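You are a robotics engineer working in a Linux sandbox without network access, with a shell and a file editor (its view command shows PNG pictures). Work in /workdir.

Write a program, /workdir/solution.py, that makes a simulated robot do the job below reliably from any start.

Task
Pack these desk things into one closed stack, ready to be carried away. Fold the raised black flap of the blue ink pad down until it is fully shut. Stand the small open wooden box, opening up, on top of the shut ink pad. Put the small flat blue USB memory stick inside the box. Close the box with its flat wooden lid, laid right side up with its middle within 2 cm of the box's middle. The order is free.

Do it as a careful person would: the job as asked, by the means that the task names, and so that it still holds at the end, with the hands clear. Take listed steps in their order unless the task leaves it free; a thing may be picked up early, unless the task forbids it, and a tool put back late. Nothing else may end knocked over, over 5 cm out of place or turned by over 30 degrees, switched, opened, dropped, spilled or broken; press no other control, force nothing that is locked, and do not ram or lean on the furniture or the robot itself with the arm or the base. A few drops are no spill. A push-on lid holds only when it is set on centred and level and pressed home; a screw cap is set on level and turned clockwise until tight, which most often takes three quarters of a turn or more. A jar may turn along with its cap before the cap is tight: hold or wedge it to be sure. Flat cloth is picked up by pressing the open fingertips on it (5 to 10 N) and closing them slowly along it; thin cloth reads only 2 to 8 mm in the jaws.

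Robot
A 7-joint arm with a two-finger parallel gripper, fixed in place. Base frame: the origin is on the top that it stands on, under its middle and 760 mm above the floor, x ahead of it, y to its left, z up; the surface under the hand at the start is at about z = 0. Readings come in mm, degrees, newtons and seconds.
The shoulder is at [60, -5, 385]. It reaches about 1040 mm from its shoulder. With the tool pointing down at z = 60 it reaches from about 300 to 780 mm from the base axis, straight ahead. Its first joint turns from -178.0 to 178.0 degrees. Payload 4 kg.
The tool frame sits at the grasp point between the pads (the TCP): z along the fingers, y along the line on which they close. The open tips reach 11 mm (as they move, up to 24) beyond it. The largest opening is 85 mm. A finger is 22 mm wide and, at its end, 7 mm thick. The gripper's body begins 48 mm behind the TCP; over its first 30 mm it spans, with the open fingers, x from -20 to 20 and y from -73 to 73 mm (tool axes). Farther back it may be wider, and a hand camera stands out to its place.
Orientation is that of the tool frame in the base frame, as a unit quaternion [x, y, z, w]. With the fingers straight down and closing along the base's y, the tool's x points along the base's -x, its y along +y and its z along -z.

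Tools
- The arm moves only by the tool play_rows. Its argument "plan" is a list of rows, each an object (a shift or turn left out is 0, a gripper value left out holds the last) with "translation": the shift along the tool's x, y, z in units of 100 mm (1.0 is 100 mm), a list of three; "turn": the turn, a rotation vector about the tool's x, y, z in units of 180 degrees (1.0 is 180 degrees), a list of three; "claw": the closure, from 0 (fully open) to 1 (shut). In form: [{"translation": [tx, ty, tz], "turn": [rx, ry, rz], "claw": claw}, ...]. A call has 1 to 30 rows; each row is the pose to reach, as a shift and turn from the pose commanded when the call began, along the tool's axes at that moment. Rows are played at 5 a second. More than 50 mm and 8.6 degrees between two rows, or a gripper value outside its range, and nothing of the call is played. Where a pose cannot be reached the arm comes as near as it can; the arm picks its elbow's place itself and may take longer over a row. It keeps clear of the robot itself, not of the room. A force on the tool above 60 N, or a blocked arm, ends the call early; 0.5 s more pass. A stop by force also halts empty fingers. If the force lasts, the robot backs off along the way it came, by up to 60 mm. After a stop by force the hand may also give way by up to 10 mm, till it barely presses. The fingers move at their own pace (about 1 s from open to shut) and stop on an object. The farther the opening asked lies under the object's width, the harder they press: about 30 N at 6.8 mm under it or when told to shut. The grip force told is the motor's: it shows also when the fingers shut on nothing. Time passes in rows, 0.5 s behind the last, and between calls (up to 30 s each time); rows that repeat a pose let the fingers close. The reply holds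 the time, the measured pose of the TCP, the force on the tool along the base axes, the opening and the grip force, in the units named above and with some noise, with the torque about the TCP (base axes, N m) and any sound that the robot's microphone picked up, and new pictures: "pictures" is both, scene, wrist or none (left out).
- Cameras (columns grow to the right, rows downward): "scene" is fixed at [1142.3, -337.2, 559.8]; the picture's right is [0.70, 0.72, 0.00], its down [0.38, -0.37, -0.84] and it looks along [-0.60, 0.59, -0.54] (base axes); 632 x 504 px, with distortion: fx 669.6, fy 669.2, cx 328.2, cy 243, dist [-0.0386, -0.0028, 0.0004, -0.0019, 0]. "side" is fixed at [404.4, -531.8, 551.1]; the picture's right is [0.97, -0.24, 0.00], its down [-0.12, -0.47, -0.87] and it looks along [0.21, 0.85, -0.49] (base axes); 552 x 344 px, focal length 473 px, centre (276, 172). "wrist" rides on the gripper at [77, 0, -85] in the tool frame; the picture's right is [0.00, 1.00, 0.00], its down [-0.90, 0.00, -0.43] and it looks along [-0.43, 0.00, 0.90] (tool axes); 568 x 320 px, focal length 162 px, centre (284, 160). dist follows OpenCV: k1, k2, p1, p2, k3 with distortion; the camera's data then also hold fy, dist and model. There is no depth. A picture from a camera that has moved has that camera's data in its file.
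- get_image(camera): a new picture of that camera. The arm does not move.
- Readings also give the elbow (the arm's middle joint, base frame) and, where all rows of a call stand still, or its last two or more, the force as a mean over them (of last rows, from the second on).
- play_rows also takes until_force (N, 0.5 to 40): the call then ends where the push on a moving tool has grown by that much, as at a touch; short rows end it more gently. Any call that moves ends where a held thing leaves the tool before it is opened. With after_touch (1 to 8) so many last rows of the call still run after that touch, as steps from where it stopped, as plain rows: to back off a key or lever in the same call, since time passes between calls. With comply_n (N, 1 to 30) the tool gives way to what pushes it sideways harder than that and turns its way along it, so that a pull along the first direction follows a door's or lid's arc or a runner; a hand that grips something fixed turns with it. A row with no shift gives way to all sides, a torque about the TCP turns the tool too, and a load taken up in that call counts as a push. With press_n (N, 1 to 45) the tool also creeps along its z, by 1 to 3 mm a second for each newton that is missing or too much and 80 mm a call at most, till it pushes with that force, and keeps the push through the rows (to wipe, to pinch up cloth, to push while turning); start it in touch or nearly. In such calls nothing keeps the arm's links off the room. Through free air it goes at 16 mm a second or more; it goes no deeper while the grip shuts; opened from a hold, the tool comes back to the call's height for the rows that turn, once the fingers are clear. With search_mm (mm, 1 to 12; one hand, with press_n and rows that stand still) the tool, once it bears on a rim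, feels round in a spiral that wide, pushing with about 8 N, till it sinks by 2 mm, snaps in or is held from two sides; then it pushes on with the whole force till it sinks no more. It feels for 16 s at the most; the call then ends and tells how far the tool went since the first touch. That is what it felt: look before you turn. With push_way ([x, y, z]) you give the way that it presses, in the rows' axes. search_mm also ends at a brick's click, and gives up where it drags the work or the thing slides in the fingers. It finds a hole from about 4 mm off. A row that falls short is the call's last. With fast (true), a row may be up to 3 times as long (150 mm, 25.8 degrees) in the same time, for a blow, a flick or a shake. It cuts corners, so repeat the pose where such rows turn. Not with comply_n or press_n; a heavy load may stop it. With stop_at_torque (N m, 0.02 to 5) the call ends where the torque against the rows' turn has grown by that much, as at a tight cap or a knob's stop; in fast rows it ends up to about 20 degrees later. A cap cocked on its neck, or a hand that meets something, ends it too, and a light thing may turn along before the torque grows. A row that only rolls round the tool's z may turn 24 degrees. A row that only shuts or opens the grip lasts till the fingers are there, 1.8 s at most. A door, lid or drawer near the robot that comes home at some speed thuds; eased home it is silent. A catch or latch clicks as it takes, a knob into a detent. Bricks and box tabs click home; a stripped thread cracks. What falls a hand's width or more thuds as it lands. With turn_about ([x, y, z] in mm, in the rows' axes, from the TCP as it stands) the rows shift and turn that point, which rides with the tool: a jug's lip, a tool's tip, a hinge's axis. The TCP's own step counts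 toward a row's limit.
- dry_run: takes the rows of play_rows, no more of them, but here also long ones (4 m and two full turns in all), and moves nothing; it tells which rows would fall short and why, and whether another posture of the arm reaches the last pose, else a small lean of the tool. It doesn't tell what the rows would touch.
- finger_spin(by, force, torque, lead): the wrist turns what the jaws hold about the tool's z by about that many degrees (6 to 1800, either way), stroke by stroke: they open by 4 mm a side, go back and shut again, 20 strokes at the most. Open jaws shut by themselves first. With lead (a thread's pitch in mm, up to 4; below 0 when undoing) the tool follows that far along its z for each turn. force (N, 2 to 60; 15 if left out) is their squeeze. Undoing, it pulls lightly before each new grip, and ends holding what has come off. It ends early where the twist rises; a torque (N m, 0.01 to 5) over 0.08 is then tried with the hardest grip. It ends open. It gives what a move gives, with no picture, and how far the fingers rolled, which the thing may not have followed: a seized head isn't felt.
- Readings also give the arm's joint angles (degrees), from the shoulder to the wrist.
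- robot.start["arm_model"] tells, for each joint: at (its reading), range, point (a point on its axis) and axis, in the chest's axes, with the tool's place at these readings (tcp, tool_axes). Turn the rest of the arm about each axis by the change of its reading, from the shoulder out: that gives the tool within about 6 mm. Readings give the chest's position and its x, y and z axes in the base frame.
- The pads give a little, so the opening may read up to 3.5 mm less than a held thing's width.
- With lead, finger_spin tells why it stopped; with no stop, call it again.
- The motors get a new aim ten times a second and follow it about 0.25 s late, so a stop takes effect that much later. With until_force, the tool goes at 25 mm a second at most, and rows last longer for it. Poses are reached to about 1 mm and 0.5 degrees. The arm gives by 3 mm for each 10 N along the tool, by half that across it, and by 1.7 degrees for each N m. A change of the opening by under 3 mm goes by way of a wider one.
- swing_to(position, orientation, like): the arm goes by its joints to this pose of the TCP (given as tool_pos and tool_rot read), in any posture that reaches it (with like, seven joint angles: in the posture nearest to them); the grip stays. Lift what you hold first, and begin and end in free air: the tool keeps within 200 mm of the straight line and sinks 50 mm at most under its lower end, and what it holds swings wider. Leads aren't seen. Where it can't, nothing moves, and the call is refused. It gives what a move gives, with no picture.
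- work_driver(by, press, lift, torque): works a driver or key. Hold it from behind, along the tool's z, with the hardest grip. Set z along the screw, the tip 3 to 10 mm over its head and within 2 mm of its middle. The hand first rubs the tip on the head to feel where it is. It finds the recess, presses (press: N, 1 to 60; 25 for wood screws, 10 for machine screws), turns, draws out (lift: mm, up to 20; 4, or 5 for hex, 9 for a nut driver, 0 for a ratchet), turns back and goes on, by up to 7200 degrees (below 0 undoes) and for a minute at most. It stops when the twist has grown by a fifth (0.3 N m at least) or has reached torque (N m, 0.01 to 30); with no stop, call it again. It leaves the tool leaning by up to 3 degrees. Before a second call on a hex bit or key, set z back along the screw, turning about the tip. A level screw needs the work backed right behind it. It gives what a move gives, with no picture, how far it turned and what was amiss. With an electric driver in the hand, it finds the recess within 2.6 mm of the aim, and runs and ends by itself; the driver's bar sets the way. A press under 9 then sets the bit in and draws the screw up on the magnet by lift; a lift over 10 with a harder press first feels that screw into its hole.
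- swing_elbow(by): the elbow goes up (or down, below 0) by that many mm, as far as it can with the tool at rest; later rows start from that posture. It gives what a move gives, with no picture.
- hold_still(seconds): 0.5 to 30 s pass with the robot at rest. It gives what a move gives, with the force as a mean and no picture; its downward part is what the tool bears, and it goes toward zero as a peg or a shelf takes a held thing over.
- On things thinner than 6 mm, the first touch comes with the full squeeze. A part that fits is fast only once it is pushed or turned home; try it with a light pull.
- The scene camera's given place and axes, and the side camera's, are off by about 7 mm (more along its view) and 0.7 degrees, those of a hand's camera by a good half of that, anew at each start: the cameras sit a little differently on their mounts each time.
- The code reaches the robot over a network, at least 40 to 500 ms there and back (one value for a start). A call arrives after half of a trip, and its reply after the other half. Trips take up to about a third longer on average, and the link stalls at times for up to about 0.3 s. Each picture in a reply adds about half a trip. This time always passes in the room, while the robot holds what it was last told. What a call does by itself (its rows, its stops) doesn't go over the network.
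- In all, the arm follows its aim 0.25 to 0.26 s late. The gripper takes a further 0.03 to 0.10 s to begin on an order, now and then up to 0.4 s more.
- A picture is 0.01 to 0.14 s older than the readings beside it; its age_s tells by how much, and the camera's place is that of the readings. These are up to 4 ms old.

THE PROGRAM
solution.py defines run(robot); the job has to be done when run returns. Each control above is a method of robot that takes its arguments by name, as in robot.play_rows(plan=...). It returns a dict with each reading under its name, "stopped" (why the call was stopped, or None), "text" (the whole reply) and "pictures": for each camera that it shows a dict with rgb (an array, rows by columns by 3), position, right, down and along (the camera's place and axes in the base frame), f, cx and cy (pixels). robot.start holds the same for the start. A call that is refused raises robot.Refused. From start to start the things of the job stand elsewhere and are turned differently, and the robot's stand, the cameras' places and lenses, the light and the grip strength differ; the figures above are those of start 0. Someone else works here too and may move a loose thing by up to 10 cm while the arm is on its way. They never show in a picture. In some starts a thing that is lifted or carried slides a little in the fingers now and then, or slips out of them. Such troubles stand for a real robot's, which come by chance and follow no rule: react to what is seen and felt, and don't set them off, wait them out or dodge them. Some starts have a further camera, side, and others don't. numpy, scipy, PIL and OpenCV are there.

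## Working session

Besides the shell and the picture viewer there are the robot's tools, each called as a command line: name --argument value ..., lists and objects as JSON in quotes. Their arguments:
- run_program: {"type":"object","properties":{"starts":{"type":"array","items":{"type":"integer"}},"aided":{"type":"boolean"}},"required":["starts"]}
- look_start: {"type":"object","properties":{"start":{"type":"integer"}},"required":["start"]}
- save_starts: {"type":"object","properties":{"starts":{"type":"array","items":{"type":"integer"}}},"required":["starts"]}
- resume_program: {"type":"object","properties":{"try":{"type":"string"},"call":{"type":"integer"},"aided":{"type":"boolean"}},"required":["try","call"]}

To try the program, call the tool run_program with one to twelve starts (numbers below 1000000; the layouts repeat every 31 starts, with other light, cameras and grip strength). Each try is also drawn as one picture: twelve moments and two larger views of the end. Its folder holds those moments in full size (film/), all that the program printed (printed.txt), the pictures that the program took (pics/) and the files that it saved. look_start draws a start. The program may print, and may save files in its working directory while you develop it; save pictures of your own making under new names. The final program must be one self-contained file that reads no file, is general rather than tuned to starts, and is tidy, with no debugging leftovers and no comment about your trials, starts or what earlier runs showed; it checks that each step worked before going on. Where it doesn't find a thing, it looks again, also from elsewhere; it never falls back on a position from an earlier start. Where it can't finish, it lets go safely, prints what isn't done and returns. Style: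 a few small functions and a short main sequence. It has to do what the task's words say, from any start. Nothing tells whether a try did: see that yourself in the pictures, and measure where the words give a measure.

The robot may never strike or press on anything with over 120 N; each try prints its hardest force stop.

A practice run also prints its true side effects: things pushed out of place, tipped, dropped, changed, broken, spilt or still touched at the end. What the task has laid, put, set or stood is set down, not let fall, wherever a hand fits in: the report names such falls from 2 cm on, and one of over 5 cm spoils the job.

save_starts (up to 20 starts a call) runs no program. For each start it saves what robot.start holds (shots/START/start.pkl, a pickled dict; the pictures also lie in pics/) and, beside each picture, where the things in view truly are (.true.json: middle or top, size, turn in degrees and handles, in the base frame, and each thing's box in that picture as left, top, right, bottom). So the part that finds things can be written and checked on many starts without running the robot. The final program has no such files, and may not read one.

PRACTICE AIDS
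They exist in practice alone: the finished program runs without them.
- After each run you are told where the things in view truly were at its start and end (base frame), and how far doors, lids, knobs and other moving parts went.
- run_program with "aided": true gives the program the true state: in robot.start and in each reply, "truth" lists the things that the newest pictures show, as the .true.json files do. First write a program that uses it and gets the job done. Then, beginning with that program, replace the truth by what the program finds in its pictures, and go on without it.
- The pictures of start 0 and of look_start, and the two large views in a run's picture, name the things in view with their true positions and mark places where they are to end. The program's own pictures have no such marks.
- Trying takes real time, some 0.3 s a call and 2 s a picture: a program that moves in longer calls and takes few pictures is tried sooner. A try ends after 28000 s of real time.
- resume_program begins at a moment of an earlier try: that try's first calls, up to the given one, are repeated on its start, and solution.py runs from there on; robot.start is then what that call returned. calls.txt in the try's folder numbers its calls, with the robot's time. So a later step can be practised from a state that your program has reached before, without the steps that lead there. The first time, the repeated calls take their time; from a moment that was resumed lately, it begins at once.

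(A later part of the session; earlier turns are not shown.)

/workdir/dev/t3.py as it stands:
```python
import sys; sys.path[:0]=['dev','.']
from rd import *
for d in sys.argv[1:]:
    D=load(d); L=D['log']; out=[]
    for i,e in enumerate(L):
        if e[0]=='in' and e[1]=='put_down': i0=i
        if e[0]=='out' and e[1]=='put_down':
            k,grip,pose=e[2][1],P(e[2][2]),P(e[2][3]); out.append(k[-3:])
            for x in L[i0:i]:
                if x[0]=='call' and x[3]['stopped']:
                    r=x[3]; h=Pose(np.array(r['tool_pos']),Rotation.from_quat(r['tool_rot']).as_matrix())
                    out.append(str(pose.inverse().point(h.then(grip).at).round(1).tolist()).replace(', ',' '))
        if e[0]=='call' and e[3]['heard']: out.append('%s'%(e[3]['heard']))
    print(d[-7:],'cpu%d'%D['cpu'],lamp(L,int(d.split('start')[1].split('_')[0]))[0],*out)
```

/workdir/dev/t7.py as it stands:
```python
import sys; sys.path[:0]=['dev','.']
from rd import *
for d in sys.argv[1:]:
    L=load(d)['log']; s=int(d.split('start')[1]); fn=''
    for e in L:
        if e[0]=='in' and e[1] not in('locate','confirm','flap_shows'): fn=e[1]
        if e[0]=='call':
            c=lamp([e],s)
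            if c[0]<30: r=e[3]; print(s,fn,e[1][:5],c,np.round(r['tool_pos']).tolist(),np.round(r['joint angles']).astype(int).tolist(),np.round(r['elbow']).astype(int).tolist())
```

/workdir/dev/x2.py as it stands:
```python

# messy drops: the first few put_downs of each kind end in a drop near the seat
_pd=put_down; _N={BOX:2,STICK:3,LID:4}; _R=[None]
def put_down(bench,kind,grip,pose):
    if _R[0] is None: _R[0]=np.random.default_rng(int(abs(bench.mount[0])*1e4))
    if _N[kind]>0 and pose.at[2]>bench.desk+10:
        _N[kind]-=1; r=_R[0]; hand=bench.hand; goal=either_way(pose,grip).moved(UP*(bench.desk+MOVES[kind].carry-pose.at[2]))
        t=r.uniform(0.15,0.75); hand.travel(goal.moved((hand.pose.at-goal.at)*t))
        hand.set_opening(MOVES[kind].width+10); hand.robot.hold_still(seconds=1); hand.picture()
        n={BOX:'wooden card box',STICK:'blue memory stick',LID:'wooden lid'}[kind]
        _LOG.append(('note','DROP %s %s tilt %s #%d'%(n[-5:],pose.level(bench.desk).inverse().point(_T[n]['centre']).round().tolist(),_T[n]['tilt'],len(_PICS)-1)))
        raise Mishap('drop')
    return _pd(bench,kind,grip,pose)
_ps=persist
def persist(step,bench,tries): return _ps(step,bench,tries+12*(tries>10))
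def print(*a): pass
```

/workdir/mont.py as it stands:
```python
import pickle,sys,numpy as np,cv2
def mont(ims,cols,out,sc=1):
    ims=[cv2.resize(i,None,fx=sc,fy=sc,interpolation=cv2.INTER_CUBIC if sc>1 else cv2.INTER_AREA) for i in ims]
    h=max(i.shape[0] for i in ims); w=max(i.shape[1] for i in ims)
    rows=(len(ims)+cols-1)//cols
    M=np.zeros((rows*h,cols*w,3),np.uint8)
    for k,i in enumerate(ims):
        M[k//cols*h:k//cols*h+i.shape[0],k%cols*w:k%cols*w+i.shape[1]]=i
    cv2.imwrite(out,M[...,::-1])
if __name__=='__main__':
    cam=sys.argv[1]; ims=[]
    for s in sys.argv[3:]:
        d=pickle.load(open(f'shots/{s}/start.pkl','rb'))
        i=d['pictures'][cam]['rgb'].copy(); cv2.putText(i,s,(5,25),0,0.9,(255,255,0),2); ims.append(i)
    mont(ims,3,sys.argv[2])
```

run_program --starts '[115,116,111,98,97,104]' --aided true

```text
start 115: the program ran to its end; ended at 347 s after 267 calls; force stops 0; side effects: none; picture: runs/018_start115/film.png
truly, at the start (base frame, mm): ink pad lid middle [584.0, 266.0, 1.0], turned to 110.1 degrees (shut 0.0, open 180.0); wooden card box middle [359.0, 150.0, -28.0], turned -87.0 degrees; ink pad middle [635.0, 285.0, -33.0], turned 111.0 degrees; blue memory stick middle [480.0, 308.0, -35.0], turned 180.0 degrees; wooden lid middle [659.0, 404.0, -36.0], turned 180.0 degrees; lid middle [630.0, -180.0, 170.0], turned 180.0 degrees; spray bottle trigger middle [695.0, -137.0, 140.0], turned to -0.0 degrees (shut 0.0, open 20.0); water bottle middle [630.0, -180.0, 67.0], turned 180.0 degrees; desk mains plug middle [520.0, -288.0, 130.0], turned 180.0 degrees; spray bottle middle [725.0, -145.0, 72.0], turned -15.0 degrees; microfibre cloth middle [523.0, -69.0, -37.0]; battery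 pack middle [800.0, -70.0, -12.0], turned -170.0 degrees; battery pack middle [790.0, 0.0, -12.0], turned 180.0 degrees; desk mains cord middle [483.0, -237.0, -27.0]; cordless desk lamp middle [310.0, -101.0, 188.0], turned 180.0 degrees; battery charger middle [880.0, -50.0, -23.0], turned 180.0 degrees
truly, at the end (base frame, mm): ink pad lid middle [636.0, 285.0, -26.0], turned to -0.0 degrees (shut 0.0, open 180.0); wooden card box middle [636.0, 285.0, -12.0], turned 110.0 degrees; ink pad middle [636.0, 285.0, -33.0], turned 110.0 degrees; blue memory stick middle [638.0, 278.0, -15.0], turned 20.0 degrees; wooden lid middle [635.0, 285.0, 1.0], turned -69.0 degrees; battery pack middle [790.0, 0.0, -12.0], turned 180.0 degrees; keyboard middle [970.0, 165.0, -27.0], turned -179.0 degrees; microfibre cloth middle [523.0, -69.0, -37.0]; battery pack middle [800.0, -70.0, -12.0], turned -170.0 degrees; battery charger middle [880.0, -50.0, -23.0], turned 180.0 degrees; spray bottle trigger middle [695.0, -137.0, 140.0], turned to -0.0 degrees (shut 0.0, open 20.0); orange memory stick middle [980.0, 41.0, -35.0], turned -160.0 degrees; sponge middle [240.0, 175.0, -24.0]; spray bottle middle [725.0, -145.0, 72.0], turned -15.0 degrees; water bottle middle [630.0, -180.0, 67.0], turned 180.0 degrees
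truly, parts that move: ink pad lid turns from 0 (shut) to 180 (open) degrees: 110.1 at the start, -0 to 110.1 on the way, -0 at the end; spray bottle trigger turns from 0 (shut) to 20 (open) degrees: -0 at the start, -0 to -0 on the way, -0 at the end; desk lamp switch slides from 0 (shut) to 2 (open) mm: -0 at the start, -0 to -0 on the way, -0 at the end
Trying again: the thing slipped out of the fingers
The stack is packed.

start 116: the program ran to its end; ended at 301 s after 249 calls; force stops 0; side effects: none; picture: runs/018_start116/film.png
truly, at the start (base frame, mm): ink pad lid middle [649.0, 219.0, 1.0], turned to 110.1 degrees (shut 0.0, open 180.0); wooden card box middle [392.0, 203.0, -28.0], turned -163.0 degrees; ink pad middle [654.0, 274.0, -33.0], turned 175.0 degrees; blue memory stick middle [480.0, 358.0, -35.0], turned 180.0 degrees; wooden lid middle [716.0, 437.0, -36.0], turned 180.0 degrees; lid middle [630.0, -130.0, 170.0], turned 180.0 degrees; spray bottle trigger middle [695.0, -87.0, 140.0], turned to -0.0 degrees (shut 0.0, open 20.0); water bottle middle [630.0, -130.0, 67.0], turned 180.0 degrees; desk mains plug middle [520.0, -238.0, 130.0], turned 180.0 degrees; microfibre cloth middle [523.0, -19.0, -37.0]; spray bottle middle [725.0, -95.0, 72.0], turned -15.0 degrees; cordless desk lamp middle [310.0, -51.0, 188.0], turned 180.0 degrees; battery pack middle [790.0, 50.0, -12.0], turned 180.0 degrees; desk mains cord middle [483.0, -187.0, -27.0]; battery pack middle [800.0, -20.0, -12.0], turned -170.0 degrees
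truly, at the end (base frame, mm): ink pad lid middle [654.0, 274.0, -26.0], turned to -0.0 degrees (shut 0.0, open 180.0); wooden card box middle [654.0, 273.0, -12.0], turned 175.0 degrees; ink pad middle [654.0, 274.0, -33.0], turned 175.0 degrees; blue memory stick middle [648.0, 273.0, -15.0], turned 84.0 degrees; wooden lid middle [654.0, 273.0, 1.0], turned 174.0 degrees; battery pack middle [790.0, 50.0, -12.0], turned 180.0 degrees; microfibre cloth middle [523.0, -19.0, -37.0]; battery pack middle [800.0, -20.0, -12.0], turned -170.0 degrees; keyboard middle [970.0, 215.0, -27.0], turned -179.0 degrees; spray bottle trigger middle [695.0, -87.0, 140.0], turned to -0.0 degrees (shut 0.0, open 20.0); battery charger middle [880.0, 0.0, -23.0], turned 180.0 degrees; spray bottle middle [725.0, -95.0, 72.0], turned -15.0 degrees; sponge middle [240.0, 225.0, -24.0]; water bottle middle [630.0, -130.0, 67.0], turned 180.0 degrees; orange memory stick middle [980.0, 91.0, -35.0], turned -160.0 degrees; lid middle [630.0, -130.0, 170.0], turned 180.0 degrees
truly, parts that move: ink pad lid turns from 0 (shut) to 180 (open) degrees: 110.1 at the start, -0 to 110.1 on the way, -0 at the end; spray bottle trigger turns from 0 (shut) to 20 (open) degrees: -0 at the start, -0 to -0 on the way, -0 at the end; desk lamp switch slides from 0 (shut) to 2 (open) mm: -0 at the start, -0 to -0 on the way, -0 at the end
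Trying again: the thing slipped out of the fingers
Trying again: the thing slipped out of the fingers
Trying again: the thing slipped out of the fingers
The stack is packed.

start 111: the program ran to its end; ended at 239 s after 189 calls; force stops 0; side effects: none; picture: runs/018_start111/film.png
truly, at the start (base frame, mm): ink pad lid middle [531.0, 328.0, 1.0], turned to 110.1 degrees (shut 0.0, open 180.0); wooden card box middle [493.0, 202.0, -28.0], turned -159.0 degrees; ink pad middle [578.0, 357.0, -33.0], turned 121.0 degrees; blue memory stick middle [480.0, 358.0, -35.0], turned 180.0 degrees; wooden lid middle [655.0, 478.0, -36.0], turned 180.0 degrees; sponge middle [240.0, 225.0, -24.0]
truly, at the end (base frame, mm): ink pad lid middle [579.0, 357.0, -26.0], turned to -0.0 degrees (shut 0.0, open 180.0); wooden card box middle [577.0, 355.0, -12.0], turned -59.0 degrees; ink pad middle [579.0, 357.0, -33.0], turned 121.0 degrees; blue memory stick middle [579.0, 350.0, -15.0], turned -149.0 degrees; wooden lid middle [577.0, 355.0, 1.0], turned -60.0 degrees; battery pack middle [790.0, 50.0, -12.0], turned 180.0 degrees; sponge middle [240.0, 225.0, -24.0]; microfibre cloth middle [523.0, -19.0, -37.0]; keyboard middle [970.0, 215.0, -27.0], turned -179.0 degrees; battery pack middle [800.0, -20.0, -12.0], turned -170.0 degrees; spray bottle trigger middle [695.0, -87.0, 140.0], turned to -0.0 degrees (shut 0.0, open 20.0)
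truly, parts that move: ink pad lid turns from 0 (shut) to 180 (open) degrees: 110.1 at the start, -0 to 110.1 on the way, -0 at the end; spray bottle trigger turns from 0 (shut) to 20 (open) degrees: -0 at the start, -0 to -0 on the way, -0 at the end; desk lamp switch slides from 0 (shut) to 2 (open) mm: -0 at the start, -0 to -0 on the way, -0 at the end
The stack is packed.

start 98: the program ran to its end; ended at 246 s after 190 calls; force stops 0; side effects: none; picture: runs/018_start98/film.png
truly, at the start (base frame, mm): ink pad lid middle [493.0, 85.0, 41.0], turned to 110.1 degrees (shut 0.0, open 180.0); wooden card box middle [618.0, 278.0, 12.0], turned 155.0 degrees; ink pad middle [438.0, 82.0, 7.0], turned -86.0 degrees; blue memory stick middle [620.0, 92.0, 5.0], turned 0.0 degrees; wooden lid middle [387.0, -29.0, 4.0], turned 0.0 degrees; spray bottle trigger middle [405.0, 537.0, 180.0], turned to -0.0 degrees (shut 0.0, open 20.0); lid middle [470.0, 580.0, 210.0], turned 0.0 degrees; spray bottle middle [375.0, 545.0, 112.0], turned 165.0 degrees; battery pack middle [310.0, 400.0, 28.0], turned 0.0 degrees; water bottle middle [470.0, 580.0, 107.0], turned 0.0 degrees; battery pack middle [300.0, 470.0, 28.0], turned 10.0 degrees; microfibre cloth middle [577.0, 469.0, 3.0]; battery charger middle [220.0, 450.0, 17.0], turned 0.0 degrees; desk mains plug middle [580.0, 688.0, 170.0], turned 0.0 degrees; orange memory stick middle [120.0, 358.0, 5.0], turned 20.0 degrees; keyboard middle [130.0, 235.0, 13.0], turned 1.0 degrees
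truly, at the end (base frame, mm): ink pad lid middle [438.0, 82.0, 14.0], turned to -0.0 degrees (shut 0.0, open 180.0); wooden card box middle [440.0, 82.0, 28.0], turned -87.0 degrees; ink pad middle [438.0, 82.0, 7.0], turned -86.0 degrees; blue memory stick middle [438.0, 86.0, 25.0], turned 4.0 degrees; wooden lid middle [439.0, 81.0, 41.0], turned 93.0 degrees; battery pack middle [310.0, 400.0, 28.0], turned 0.0 degrees; keyboard middle [130.0, 235.0, 13.0], turned 1.0 degrees; battery pack middle [300.0, 470.0, 28.0], turned 10.0 degrees; microfibre cloth middle [577.0, 469.0, 3.0]; orange memory stick middle [120.0, 358.0, 5.0], turned 20.0 degrees
truly, parts that move: ink pad lid turns from 0 (shut) to 180 (open) degrees: 110.1 at the start, -0 to 110.1 on the way, -0 at the end; spray bottle trigger turns from 0 (shut) to 20 (open) degrees: -0 at the start, -0 to -0 on the way, -0 at the end; desk lamp switch slides from 0 (shut) to 2 (open) mm: -0 at the start, -0 to -0 on the way, -0 at the end
The stack is packed.

start 97: the program ran to its end; ended at 316 s after 239 calls; force stops 0; side effects: none; picture: runs/018_start97/film.png
truly, at the start (base frame, mm): ink pad lid middle [500.0, 123.0, 41.0], turned to 110.1 degrees (shut 0.0, open 180.0); wooden card box middle [564.0, 352.0, 12.0], turned -12.0 degrees; ink pad middle [555.0, 126.0, 7.0], turned 93.0 degrees; blue memory stick middle [620.0, 92.0, 5.0], turned 0.0 degrees; wooden lid middle [437.0, 25.0, 4.0], turned 0.0 degrees
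truly, at the end (base frame, mm): ink pad lid middle [555.0, 126.0, 14.0], turned to -0.0 degrees (shut 0.0, open 180.0); wooden card box middle [555.0, 128.0, 28.0], turned 93.0 degrees; ink pad middle [555.0, 126.0, 7.0], turned 93.0 degrees; blue memory stick middle [553.0, 131.0, 25.0], turned 5.0 degrees; wooden lid middle [555.0, 128.0, 41.0], turned 93.0 degrees; sponge middle [860.0, 225.0, 16.0]; microfibre cloth middle [577.0, 469.0, 3.0]; battery pack middle [310.0, 400.0, 28.0], turned 0.0 degrees; battery pack middle [300.0, 470.0, 28.0], turned 10.0 degrees
truly, parts that move: ink pad lid turns from 0 (shut) to 180 (open) degrees: 110.1 at the start, -0 to 110.1 on the way, -0 at the end; spray bottle trigger turns from 0 (shut) to 20 (open) degrees: -0 at the start, -0 to -0 on the way, -0 at the end
The stack is packed.

start 104: the program ran to its end; ended at 228 s after 193 calls; force stops 0; side effects: none; picture: runs/018_start104/film.png
truly, at the start (base frame, mm): ink pad lid middle [473.0, 209.0, 41.0], turned to 110.1 degrees (shut 0.0, open 180.0); wooden card box middle [584.0, 257.0, 12.0], turned -115.0 degrees; ink pad middle [437.0, 250.0, 7.0], turned -139.0 degrees; blue memory stick middle [620.0, 92.0, 5.0], turned 0.0 degrees; wooden lid middle [546.0, 112.0, 4.0], turned 0.0 degrees; spray bottle trigger middle [405.0, 537.0, 180.0], turned to -0.0 degrees (shut 0.0, open 20.0); lid middle [470.0, 580.0, 210.0], turned 0.0 degrees; spray bottle middle [375.0, 545.0, 112.0], turned 165.0 degrees; battery pack middle [310.0, 400.0, 28.0], turned 0.0 degrees; battery pack middle [300.0, 470.0, 28.0], turned 10.0 degrees; water bottle middle [470.0, 580.0, 107.0], turned 0.0 degrees; battery charger middle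 [220.0, 450.0, 17.0], turned 0.0 degrees; microfibre cloth middle [577.0, 469.0, 3.0]; desk mains plug middle [580.0, 688.0, 170.0], turned 0.0 degrees; orange memory stick middle [120.0, 358.0, 5.0], turned 20.0 degrees; keyboard middle [130.0, 235.0, 13.0], turned 1.0 degrees
truly, at the end (base frame, mm): ink pad lid middle [437.0, 250.0, 14.0], turned to -0.0 degrees (shut 0.0, open 180.0); wooden card box middle [438.0, 251.0, 28.0], turned -139.0 degrees; ink pad middle [437.0, 250.0, 7.0], turned -139.0 degrees; blue memory stick middle [441.0, 254.0, 25.0], turned -50.0 degrees; wooden lid middle [438.0, 251.0, 41.0], turned 40.0 degrees; battery pack middle [310.0, 400.0, 28.0], turned 0.0 degrees; battery pack middle [300.0, 470.0, 28.0], turned 10.0 degrees; microfibre cloth middle [577.0, 469.0, 3.0]; spray bottle trigger middle [405.0, 537.0, 180.0], turned to -0.0 degrees (shut 0.0, open 20.0); battery charger middle [220.0, 450.0, 17.0], turned 0.0 degrees; keyboard middle [130.0, 235.0, 13.0], turned 1.0 degrees; spray bottle middle [375.0, 545.0, 112.0], turned 165.0 degrees; orange memory stick middle [120.0, 358.0, 5.0], turned 20.0 degrees; water bottle middle [470.0, 580.0, 107.0], turned 0.0 degrees; battery charger lead middle [221.0, 610.0, -17.0]; sponge middle [860.0, 225.0, 16.0]
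truly, parts that move: ink pad lid turns from 0 (shut) to 180 (open) degrees: 110.1 at the start, -0 to 110.1 on the way, -0 at the end; spray bottle trigger turns from 0 (shut) to 20 (open) degrees: -0 at the start, -0 to -0 on the way, -0 at the end; desk lamp switch slides from 0 (shut) to 2 (open) mm: -0 at the start, -0 to -0 on the way, -0 at the end
Trying again: the box is not where it was
The stack is packed.
```

```bash
cd /workdir && python dev/t3.py runs/018_start* | cut -c1-330; python dev/t7.py runs/018_start115 runs/018_start116 runs/018_start111 | cut -c1-200 | head -30; cat dev/rd.py | head -70
```

```text
tart104 cpu34 79 thud box [0.9 -0.1 0.3] ick [-0.1 0.7 -0.2] lid [-0.1 0.6 0.8]
tart111 cpu32 40 box [-0.7 -0.4 -0.0] ick [0.0 -0.2 -0.1] lid [0.2 -0.3 2.0] [1.6 -0.0 2.3] [-1.8 -0.2 3.7] [0.4 1.2 5.0] [0.1 -1.8 1.7]
tart115 cpu49 33 thud box [-0.3 0.1 -0.0] ick [-0.8 -0.3 0.0] lid [0.4 -0.9 0.3]
tart116 cpu44 27 thud box [0.7 0.3 0.1] ick [0.1 1.1 -0.3] lid [-0.6 -0.4 0.1]
start97 cpu47 98 thud box [0.4 -0.1 0.1] ick [-0.1 0.6 -0.0] lid [0.3 -0.9 0.3]
start98 cpu29 92 thud box [-0.5 -0.2 0.0] ick [-0.1 0.6 0.3] lid [1.9 -0.5 3.3] [1.8 0.3 6.4] [-2.2 -0.7 4.8] [-1.0 1.0 6.1] [0.3 -0.8 3.4]
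116 fold_flap play_ (27, 'upper', 68.4) [653.0, 278.0, 1.0] [29, 72, 13, 61, -23, 46, 76] [410, 188, 516]
import sys; sys.path[:0]=['dev','.']
import pickle,glob,json,time,os
from main import *
from mont import mont
np.set_printoptions(precision=1,suppress=True,linewidth=200)
KINDS={k.name:k for k in (OPEN_PAD,PAD,BOX,STICK,LID)}
NAME={OPEN_PAD:'ink pad',PAD:'ink pad',BOX:'wooden card box',STICK:'blue memory stick',LID:'wooden lid'}
HZ={'ink pad':6.5,'wooden card box':12,'blue memory stick':5,'wooden lid':4}
def load(d): return pickle.load(open(d+'/log.pkl','rb'))
def true(kind,T):
    t=T[NAME[kind]]; at=np.array(t['centre'],float); at[2]-=HZ[t['name']]; R=turn(UP*(t['yaw']+90*(kind is STICK)))
    at=np.array(t['centre'],float)-HZ[t['name']]*UP
    if kind is STICK: at=at-6*R[:,0]
    return Pose(at,R),t['tilt']
def P(x): return None if x is None else Pose(x[1],x[2])
def err(kind,pose,T):
    tp,tilt=true(kind,T)
    if kind is STICK and (pose.at-tp.at)@tp.axes[:,0]>6: tp=tp.moved(12*tp.axes[:,0])
    if kind is not STICK and tilt>3: tp=Pose(tp.at+HZ[NAME[kind]]*(UP-pose.axes[:,2]),tp.axes)
    return np.r_[(pose.at-tp.at)@tp.axes,wrap(bearing(pose.axes[:,0])-bearing(tp.axes[:,0]),180),pose.tilt(),tilt]
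def lamp(log,s):
    lay=s%31; best=1e9,0
    if lay in (2,26): return best
    cab=lay in (1,6,12,18,20,21,22,23,30); dx=200 if lay in (0,8,9,10) else -200 if lay==29 else 0
    f=lambda p: np.array([1100-p[0],(450 if lay in(18,23) else 400)-p[1],p[2]-40.]) if cab else np.array(p,float)+(dx,-50*(lay==0),0)
    S=[(f((788,413,456))*(1-t)+f((790,378,337))*t,27+41*t) for t in np.linspace(0,1,9)]
    for e in log:
        if e[0]!='call': continue
        r=e[3]; h=Pose(np.array(r['tool_pos']),Rotation.from_quat(r['tool_rot']).as_matrix()); W=h.point(-HAND_LENGTH*UP); E=np.array(r['elbow'])
        pts=[(a+(b-a)*t,48,n) for a,b,n in((SHOULDER,E,'upper'),(E,W,'fore'),(W,h.point(-60*UP),'hand')) for t in np.linspace(0,1,25)]+[(h.point((70,0,-168)),28,'module')]
        for p,rad,n in pts:
            for c,cr in S:
                d=np.hypot(max(0,apart(p,c)-cr),p[2]-c[2])-rad
                if d<best[0]: best=round(d),n,r['time_s']
    return best
def story(d,full=True):
    D=load(d); L=D['log']; out=[]; t=0
    for e in L:
        if e[0]=='call':
            t=e[3]['time_s']
            if e[3]['heard']: out.append('HEARD(%s)'%str(e[3]['heard'])[:12])
            if e[3]['stopped'] and 'asked' not in e[3]['stopped']: out.append('STOP(%s)'%e[3]['stopped'][:30])
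        if e[0]=='in' and e[1] in('pick_up','drag','fold_flap','take_aim','put_down'): out.append(('\n  %d '%t if e[1] in('pick_up','fold_flap') else '')+e[1][:4].upper())
        if e[0]=='note': out.append(e[1])
        if e[0]=='raise': out.append('RAISE '+e[2])
        if e[0]=='out':
            n,a,r=e[1],e[2],e[4]
            if n=='locate':
                k=KINDS[a[0]]; i=a[1][-1][1]; T=D['pics'][i]['truth']
                if len(a[1])>2 or D['pics'][i]['cam']=='scene': out.append(k.name[:4]+('?' if r is None else '%d'%np.hypot(*err(k,P(r),T)[:2]) if T else '+')); continue
                out.append('%s#%d%s'%(k.name[-5:],i,'-' if r is None else (lambda e:e[[0,1,3]].round(1).tolist() if e[4]<.1 and abs(e[2])<2 and (e[5]<1 or k is STICK) else e.round().astype(int).tolist())(err(k,P(r),T)) if T else P(r).at.round(1).tolist()+[round(P(r).tilt())]))
            if n=='confirm':
                k=KINDS[a[0]]; i=a[1][1]; T=D['pics'][i]['truth']
                out.append('c:%s#%d%s'%(k.name[-3:],i,'-' if r is None else err(k,P(r),T)[[0,1,3]].round(1).tolist() if T else '+'))
            if n=='calibrate': out.append('cal%s %.1f'%(r[0].round(1).tolist(),r[1]))
            if n=='fold_flap': out.append('felt %.1f'%r)
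            if n=='flap_shows': out.append('f%.2f'%r)
            if n=='next_to_move': out.append('=> %s'%r)
            if n in('pick_up','take_aim') and r is None: out.append('NONE')
    print(d,'cpu %d'%D['cpu'],'lamp',lamp(L,int(d.split('start')[1].split('_')[0])),*[o.replace(', ',' ').replace('RAISE Mishap(\'drop\')','').replace('Mishap','').replace('memory ','') for o in out if not (o.startswith('lid#') and o.endswith('-'))])
if __name__=='__main__':
    for d in sys.argv[1:]: story(d)
```

View /workdir/runs/018_start115/film.png

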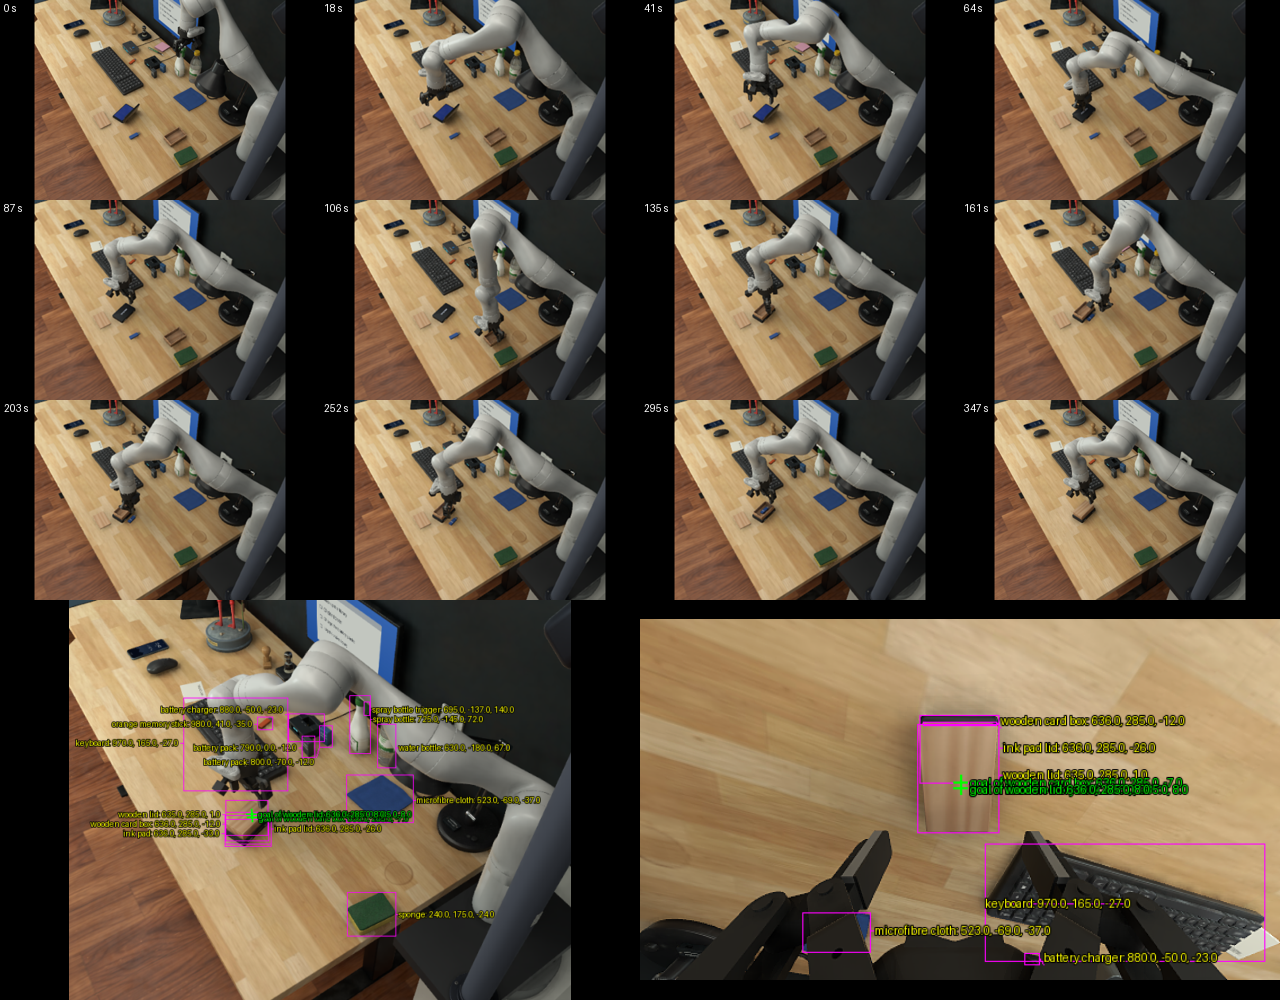

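```bash
cd /workdir && cat dev/main.py dev/hook.py dev/x2.py > solution.py; python dev/rd.py runs/018_start115 runs/018_start116 | cut -c1-260 | head -40
```

```text
runs/018_start115 cpu 49 lamp (33, 'hand', 95.6) open38 box30 memo30 lid35 cal[1.1 1.7 2.3 0.2 0.3 -0.3] -39.0 open0 box1 memo1 lid1 k pad#6[-0.6 0.1 -1.5] f0.05 f0.87 
  45 FOLD f0.92 HEARD(thud) felt -24.3 k pad#9- cal[1.1 1.5 2.5 0.2 0.3 -0.3] -39.8 k pad#11[0.7 -0.5 -0.5] box#13- => box 
  90 PICK box#15[-0.0 1.5 -0.1] c:box#16[0.6 0.9 -0.1] TAKE c:pad#17[-0.7 1.2 -0.6] PUT_ box#19[-0.4 -0.5 0.5] stick#19- => stick 
  140 PICK stick#21[-0.3 1.2 -1.1] c:ick#22[1.7 1.7 0.8] TAKE RAISE ('the thing slipped out of the fingers') STOP(stopped in row 1: the held thi) box#24[-0.2 -0.7 0.9] stick#24[0.6 0.7 -1.8] => stick 
  167 PICK stick#26[-0.7 0.1 -0.2] c:ick#27[-0.1 0.4 -0.8] NONE DRAG box#29[-0.2 -0.4 0.6] stick#29[-0.4 0.1 0.1] => stick 
  214 PICK stick#31[0.4 -1.2 1.0] c:ick#32[0.1 -1.5 2.1] NONE DRAG box#34[-0.1 -0.9 0.5] stick#34[-0.2 -0.1 -0.5] => stick 
  259 PICK stick#36[-0.2 -0.1 0.7] c:ick#37[-2.1 -0.5 -1.3] TAKE c:box#38[-0.6 -0.6 0.5] PUT_ box#40[-0.7 -0.5 0.1] stick#40[-0.0 -0.8 0.6] => lid 
  296 PICK lid#42[-0.5 -0.2 0.1] c:lid#43[-0.7 0.4 0.5] TAKE c:box#44[-1.0 0.5 0.0] PUT_ lid#46[-0.2 0.6 -0.3] => None
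runs/018_start116 cpu 44 lamp (27, 'upper', 68.4) open35 box53 memo47 lid24 cal[3.3 1.8 1.2 0.3 0.2 -0.1] -40.9 open2 box0 memo0 lid1 k pad#6[-0.0 0.9 0.2] f0.03 f0.94 
  45 FOLD f0.87 HEARD(thud) felt -24.7 k pad#9- cal[3.3 2.0 1.0 0.3 0.2 -0.1] -40.2 k pad#11[0.2 0.3 -0.4] box#13- => box 
  91 PICK box#15[-0.2 -0.0 -0.2] c:box#16[0.4 0.1 -0.1] TAKE STOP(stopped in row 6: the held thi) RAISE ('the thing slipped out of the fingers') box#18- => box 
  118 PICK box#20[-0.4 -0.4 0.6] box#22[-0.1 -0.5 -0.0] c:box#23[0.8 -0.2 0.1] RAISE ('the thing slipped out of the fingers') STOP(stopped in row 1: the held thi) box#25- => box 
  152 PICK box#27[-0.1 -0.1 -0.4] c:box#28[0.9 -0.3 -0.2] TAKE RAISE ('the thing slipped out of the fingers') STOP(stopped in row 1: the held thi) box#30- => box 
  177 PICK box#32[0.3 -0.2 -0.7] box#34[0.5 -0.2 -0.1] c:box#35[-0.0 -0.3 -0.3] TAKE c:pad#36[0.1 0.9 -0.3] PUT_ box#38[-0.0 -0.2 -0.4] stick#38- => stick 
  216 PICK stick#40[0.3 0.4 -0.3] c:ick#41[0.5 -0.2 0.6] TAKE c:box#42[0.1 0.4 -0.6] PUT_ box#44[-0.4 0.5 -0.2] stick#44[0.7 -0.4 0.1] => lid 
  265 PICK lid#46[-0.4 0.3 0.2] c:lid#47[-0.2 0.3 0.2] TAKE c:box#48[-0.9 0.7 -0.5] PUT_ lid#50[0.1 0.2 0.6] => None
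```

run_program --starts '[3,9,12,7]' --aided true

```text
start 3: the program ran to its end; ended at 1326 s after 774 calls; force stops 0; side effects: none; picture: runs/019_start3/film.png
truly, at the start (base frame, mm): ink pad lid middle [552.0, 136.0, 41.0], turned to 110.1 degrees (shut 0.0, open 180.0); wooden card box middle [662.0, 195.0, 12.0], turned 142.0 degrees; ink pad middle [499.0, 149.0, 7.0], turned -104.0 degrees; blue memory stick middle [620.0, 92.0, 5.0], turned 0.0 degrees; wooden lid middle [537.0, 36.0, 4.0], turned 0.0 degrees; spray bottle trigger middle [405.0, 537.0, 180.0], turned to -0.0 degrees (shut 0.0, open 20.0); lid middle [470.0, 580.0, 210.0], turned 0.0 degrees; spray bottle middle [375.0, 545.0, 112.0], turned 165.0 degrees; battery pack middle [310.0, 400.0, 28.0], turned 0.0 degrees; battery pack middle [300.0, 470.0, 28.0], turned 10.0 degrees; water bottle middle [470.0, 580.0, 107.0], turned 0.0 degrees; battery charger middle [220.0, 450.0, 17.0], turned 0.0 degrees; microfibre cloth middle [577.0, 469.0, 3.0]; desk mains plug middle [580.0, 688.0, 170.0], turned 0.0 degrees; orange memory stick middle [120.0, 358.0, 5.0], turned 20.0 degrees; keyboard middle [130.0, 235.0, 13.0], turned 1.0 degrees
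truly, at the end (base frame, mm): ink pad lid middle [498.0, 149.0, 14.0], turned to -0.0 degrees (shut 0.0, open 180.0); wooden card box middle [500.0, 149.0, 28.0], turned -103.0 degrees; ink pad middle [498.0, 149.0, 7.0], turned -104.0 degrees; blue memory stick middle [508.0, 149.0, 25.0], turned 6.0 degrees; wooden lid middle [500.0, 149.0, 41.0], turned 76.0 degrees; battery pack middle [310.0, 400.0, 28.0], turned 0.0 degrees; microfibre cloth middle [577.0, 469.0, 3.0]; sponge middle [860.0, 225.0, 16.0]; keyboard middle [130.0, 235.0, 13.0], turned 1.0 degrees; battery pack middle [300.0, 470.0, 28.0], turned 10.0 degrees; spray bottle trigger middle [405.0, 537.0, 180.0], turned to -0.0 degrees (shut 0.0, open 20.0); battery charger middle [220.0, 450.0, 17.0], turned 0.0 degrees; spray bottle middle [375.0, 545.0, 112.0], turned 165.0 degrees; orange memory stick middle [120.0, 358.0, 5.0], turned 20.0 degrees; water bottle middle [470.0, 580.0, 107.0], turned 0.0 degrees
truly, parts that move: ink pad lid turns from 0 (shut) to 180 (open) degrees: 110.1 at the start, -0 to 110.1 on the way, -0 at the end; spray bottle trigger turns from 0 (shut) to 20 (open) degrees: -0 at the start, -0 to -0 on the way, -0 at the end; desk lamp switch slides from 0 (shut) to 2 (open) mm: -0 at the start, -0 to -0 on the way, -0 at the end

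start 9: the program ran to its end; ended at 601 s after 516 calls; force stops 0; side effects: none; picture: runs/019_start9/film.png
truly, at the start (base frame, mm): ink pad lid middle [667.0, 196.0, 41.0], turned to 110.1 degrees (shut 0.0, open 180.0); wooden card box middle [830.0, 217.0, 12.0], turned 173.0 degrees; ink pad middle [645.0, 246.0, 7.0], turned -157.0 degrees; blue memory stick middle [820.0, 92.0, 5.0], turned 0.0 degrees; wooden lid middle [784.0, 10.0, 4.0], turned 0.0 degrees; keyboard middle [330.0, 235.0, 13.0], turned 1.0 degrees; orange memory stick middle [320.0, 358.0, 5.0], turned 20.0 degrees; backup key middle [226.0, 418.0, 30.0], slid to -0.0 (shut 0.0, open 2.0); battery charger middle [420.0, 450.0, 17.0], turned 0.0 degrees; backup hub middle [200.0, 410.0, 14.0], turned 0.0 degrees; battery pack middle [510.0, 400.0, 28.0], turned 0.0 degrees; battery pack middle [500.0, 470.0, 28.0], turned 10.0 degrees; spray bottle trigger middle [605.0, 537.0, 180.0], turned to -0.0 degrees (shut 0.0, open 20.0); pen middle [315.0, 535.0, 5.0], turned 17.0 degrees; spray bottle middle [575.0, 545.0, 112.0], turned 165.0 degrees; spare valve middle [130.0, 560.0, 57.0], turned 0.0 degrees
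truly, at the end (base frame, mm): ink pad lid middle [645.0, 246.0, 14.0], turned to -0.0 degrees (shut 0.0, open 180.0); wooden card box middle [646.0, 245.0, 28.0], turned -156.0 degrees; ink pad middle [645.0, 246.0, 7.0], turned -157.0 degrees; blue memory stick middle [635.0, 234.0, 25.0], turned 139.0 degrees; wooden lid middle [647.0, 245.0, 43.0], turned 23.0 degrees; battery pack middle [510.0, 400.0, 28.0], turned 0.0 degrees; battery pack middle [500.0, 470.0, 28.0], turned 10.0 degrees; microfibre cloth middle [777.0, 469.0, 3.0]; spray bottle trigger middle [605.0, 537.0, 180.0], turned to -0.0 degrees (shut 0.0, open 20.0); battery charger middle [420.0, 450.0, 17.0], turned 0.0 degrees; spray bottle middle [575.0, 545.0, 112.0], turned 165.0 degrees; keyboard middle [330.0, 235.0, 13.0], turned 1.0 degrees; water bottle middle [670.0, 580.0, 107.0], turned 0.0 degrees; orange memory stick middle [320.0, 358.0, 5.0], turned 20.0 degrees; lid middle [670.0, 580.0, 210.0], turned 0.0 degrees; sponge middle [1060.0, 225.0, 16.0]
truly, parts that move: ink pad lid turns from 0 (shut) to 180 (open) degrees: 110.1 at the start, -0 to 110.1 on the way, -0 at the end; backup key slides from 0 (shut) to 2 (open) mm: -0 at the start, -0 to -0 on the way, -0 at the end; spray bottle trigger turns from 0 (shut) to 20 (open) degrees: -0 at the start, -0 to -0 on the way, -0 at the end; desk lamp switch slides from 0 (shut) to 2 (open) mm: -0 at the start, -0 to -0 on the way, -0 at the end

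start 12: the program ran to its end; ended at 885 s after 729 calls; force stops 0; side effects: none; picture: runs/019_start12/film.png
truly, at the start (base frame, mm): ink pad lid middle [624.0, 189.0, 1.0], turned to 110.1 degrees (shut 0.0, open 180.0); wooden card box middle [533.0, 133.0, -28.0], turned 89.0 degrees; ink pad middle [668.0, 157.0, -33.0], turned 54.0 degrees; blue memory stick middle [480.0, 308.0, -35.0], turned 180.0 degrees; wooden lid middle [600.0, 385.0, -36.0], turned 180.0 degrees; desk mains plug middle [520.0, -288.0, 130.0], turned 180.0 degrees; lid middle [630.0, -180.0, 170.0], turned 180.0 degrees; water bottle middle [630.0, -180.0, 67.0], turned 180.0 degrees; spray bottle trigger middle [695.0, -137.0, 140.0], turned to -0.0 degrees (shut 0.0, open 20.0); desk mains cord middle [483.0, -237.0, -27.0]; cordless desk lamp middle [310.0, -101.0, 188.0], turned 180.0 degrees; microfibre cloth middle [523.0, -69.0, -37.0]; spray bottle middle [725.0, -145.0, 72.0], turned -15.0 degrees; desk lamp switch middle [263.0, -173.0, -18.0], slid to -0.0 (shut 0.0, open 2.0); battery pack middle [800.0, -70.0, -12.0], turned -170.0 degrees; battery pack middle [790.0, 0.0, -12.0], turned 180.0 degrees
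truly, at the end (base frame, mm): ink pad lid middle [670.0, 157.0, -26.0], turned to -0.0 degrees (shut 0.0, open 180.0); wooden card box middle [669.0, 160.0, -12.0], turned 54.0 degrees; ink pad middle [670.0, 157.0, -33.0], turned 54.0 degrees; blue memory stick middle [667.0, 170.0, -15.0], turned 145.0 degrees; wooden lid middle [669.0, 160.0, 1.0], turned -126.0 degrees; battery pack middle [790.0, 0.0, -12.0], turned 180.0 degrees; battery pack middle [800.0, -70.0, -12.0], turned -170.0 degrees; microfibre cloth middle [523.0, -69.0, -37.0]; spray bottle trigger middle [695.0, -137.0, 140.0], turned to -0.0 degrees (shut 0.0, open 20.0); spray bottle middle [725.0, -145.0, 72.0], turned -15.0 degrees; battery charger middle [880.0, -50.0, -23.0], turned 180.0 degrees; water bottle middle [630.0, -180.0, 67.0], turned 180.0 degrees; keyboard middle [970.0, 165.0, -27.0], turned -179.0 degrees; lid middle [630.0, -180.0, 170.0], turned 180.0 degrees; sponge middle [240.0, 175.0, -24.0]; desk mains cord middle [483.0, -237.0, -27.0]
truly, parts that move: ink pad lid turns from 0 (shut) to 180 (open) degrees: 110.1 at the start, -0 to 110.1 on the way, -0 at the end; spray bottle trigger turns from 0 (shut) to 20 (open) degrees: -0 at the start, -0 to -0 on the way, -0 at the end; desk lamp switch slides from 0 (shut) to 2 (open) mm: -0 at the start, -0 to -0 on the way, -0 at the end

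start 7: the program ran to its end; ended at 896 s after 591 calls; force stops 0; side effects: none; picture: runs/019_start7/film.png
truly, at the start (base frame, mm): ink pad lid middle [586.0, 254.0, 41.0], turned to 110.1 degrees (shut 0.0, open 180.0); wooden card box middle [640.0, 300.0, 12.0], turned 0.0 degrees; ink pad middle [597.0, 200.0, 7.0], turned 11.0 degrees; blue memory stick middle [620.0, 92.0, 5.0], turned 0.0 degrees; wooden lid middle [487.0, 34.0, 4.0], turned 0.0 degrees; spray bottle trigger middle [405.0, 537.0, 180.0], turned to -0.0 degrees (shut 0.0, open 20.0); lid middle [470.0, 580.0, 210.0], turned 0.0 degrees; battery pack middle [310.0, 400.0, 28.0], turned 0.0 degrees; spray bottle middle [375.0, 545.0, 112.0], turned 165.0 degrees; water bottle middle [470.0, 580.0, 107.0], turned 0.0 degrees; battery pack middle [300.0, 470.0, 28.0], turned 10.0 degrees; microfibre cloth middle [577.0, 469.0, 3.0]; battery charger middle [220.0, 450.0, 17.0], turned 0.0 degrees; desk mains plug middle [580.0, 688.0, 170.0], turned 0.0 degrees; keyboard middle [130.0, 235.0, 13.0], turned 1.0 degrees; orange memory stick middle [120.0, 358.0, 5.0], turned 20.0 degrees
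truly, at the end (base frame, mm): ink pad lid middle [597.0, 201.0, 14.0], turned to -0.0 degrees (shut 0.0, open 180.0); wooden card box middle [600.0, 204.0, 28.0], turned 11.0 degrees; ink pad middle [597.0, 201.0, 7.0], turned 11.0 degrees; blue memory stick middle [605.0, 201.0, 25.0], turned -78.0 degrees; wooden lid middle [599.0, 205.0, 41.0], turned 11.0 degrees; microfibre cloth middle [577.0, 469.0, 3.0]; sponge middle [860.0, 225.0, 16.0]; battery pack middle [310.0, 400.0, 28.0], turned 0.0 degrees; spray bottle trigger middle [405.0, 537.0, 180.0], turned to -0.0 degrees (shut 0.0, open 20.0); water bottle middle [470.0, 580.0, 107.0], turned 0.0 degrees; battery pack middle [300.0, 470.0, 28.0], turned 10.0 degrees; cordless desk lamp middle [790.0, 501.0, 228.0], turned 0.0 degrees; spray bottle middle [375.0, 545.0, 112.0], turned 165.0 degrees; lid middle [470.0, 580.0, 210.0], turned 0.0 degrees; desk mains cord middle [617.0, 637.0, 13.0]; battery charger middle [220.0, 450.0, 17.0], turned 0.0 degrees
truly, parts that move: ink pad lid turns from 0 (shut) to 180 (open) degrees: 110.1 at the start, -0 to 110.1 on the way, -0 at the end; spray bottle trigger turns from 0 (shut) to 20 (open) degrees: -0 at the start, -0 to -0 on the way, -0 at the end
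```

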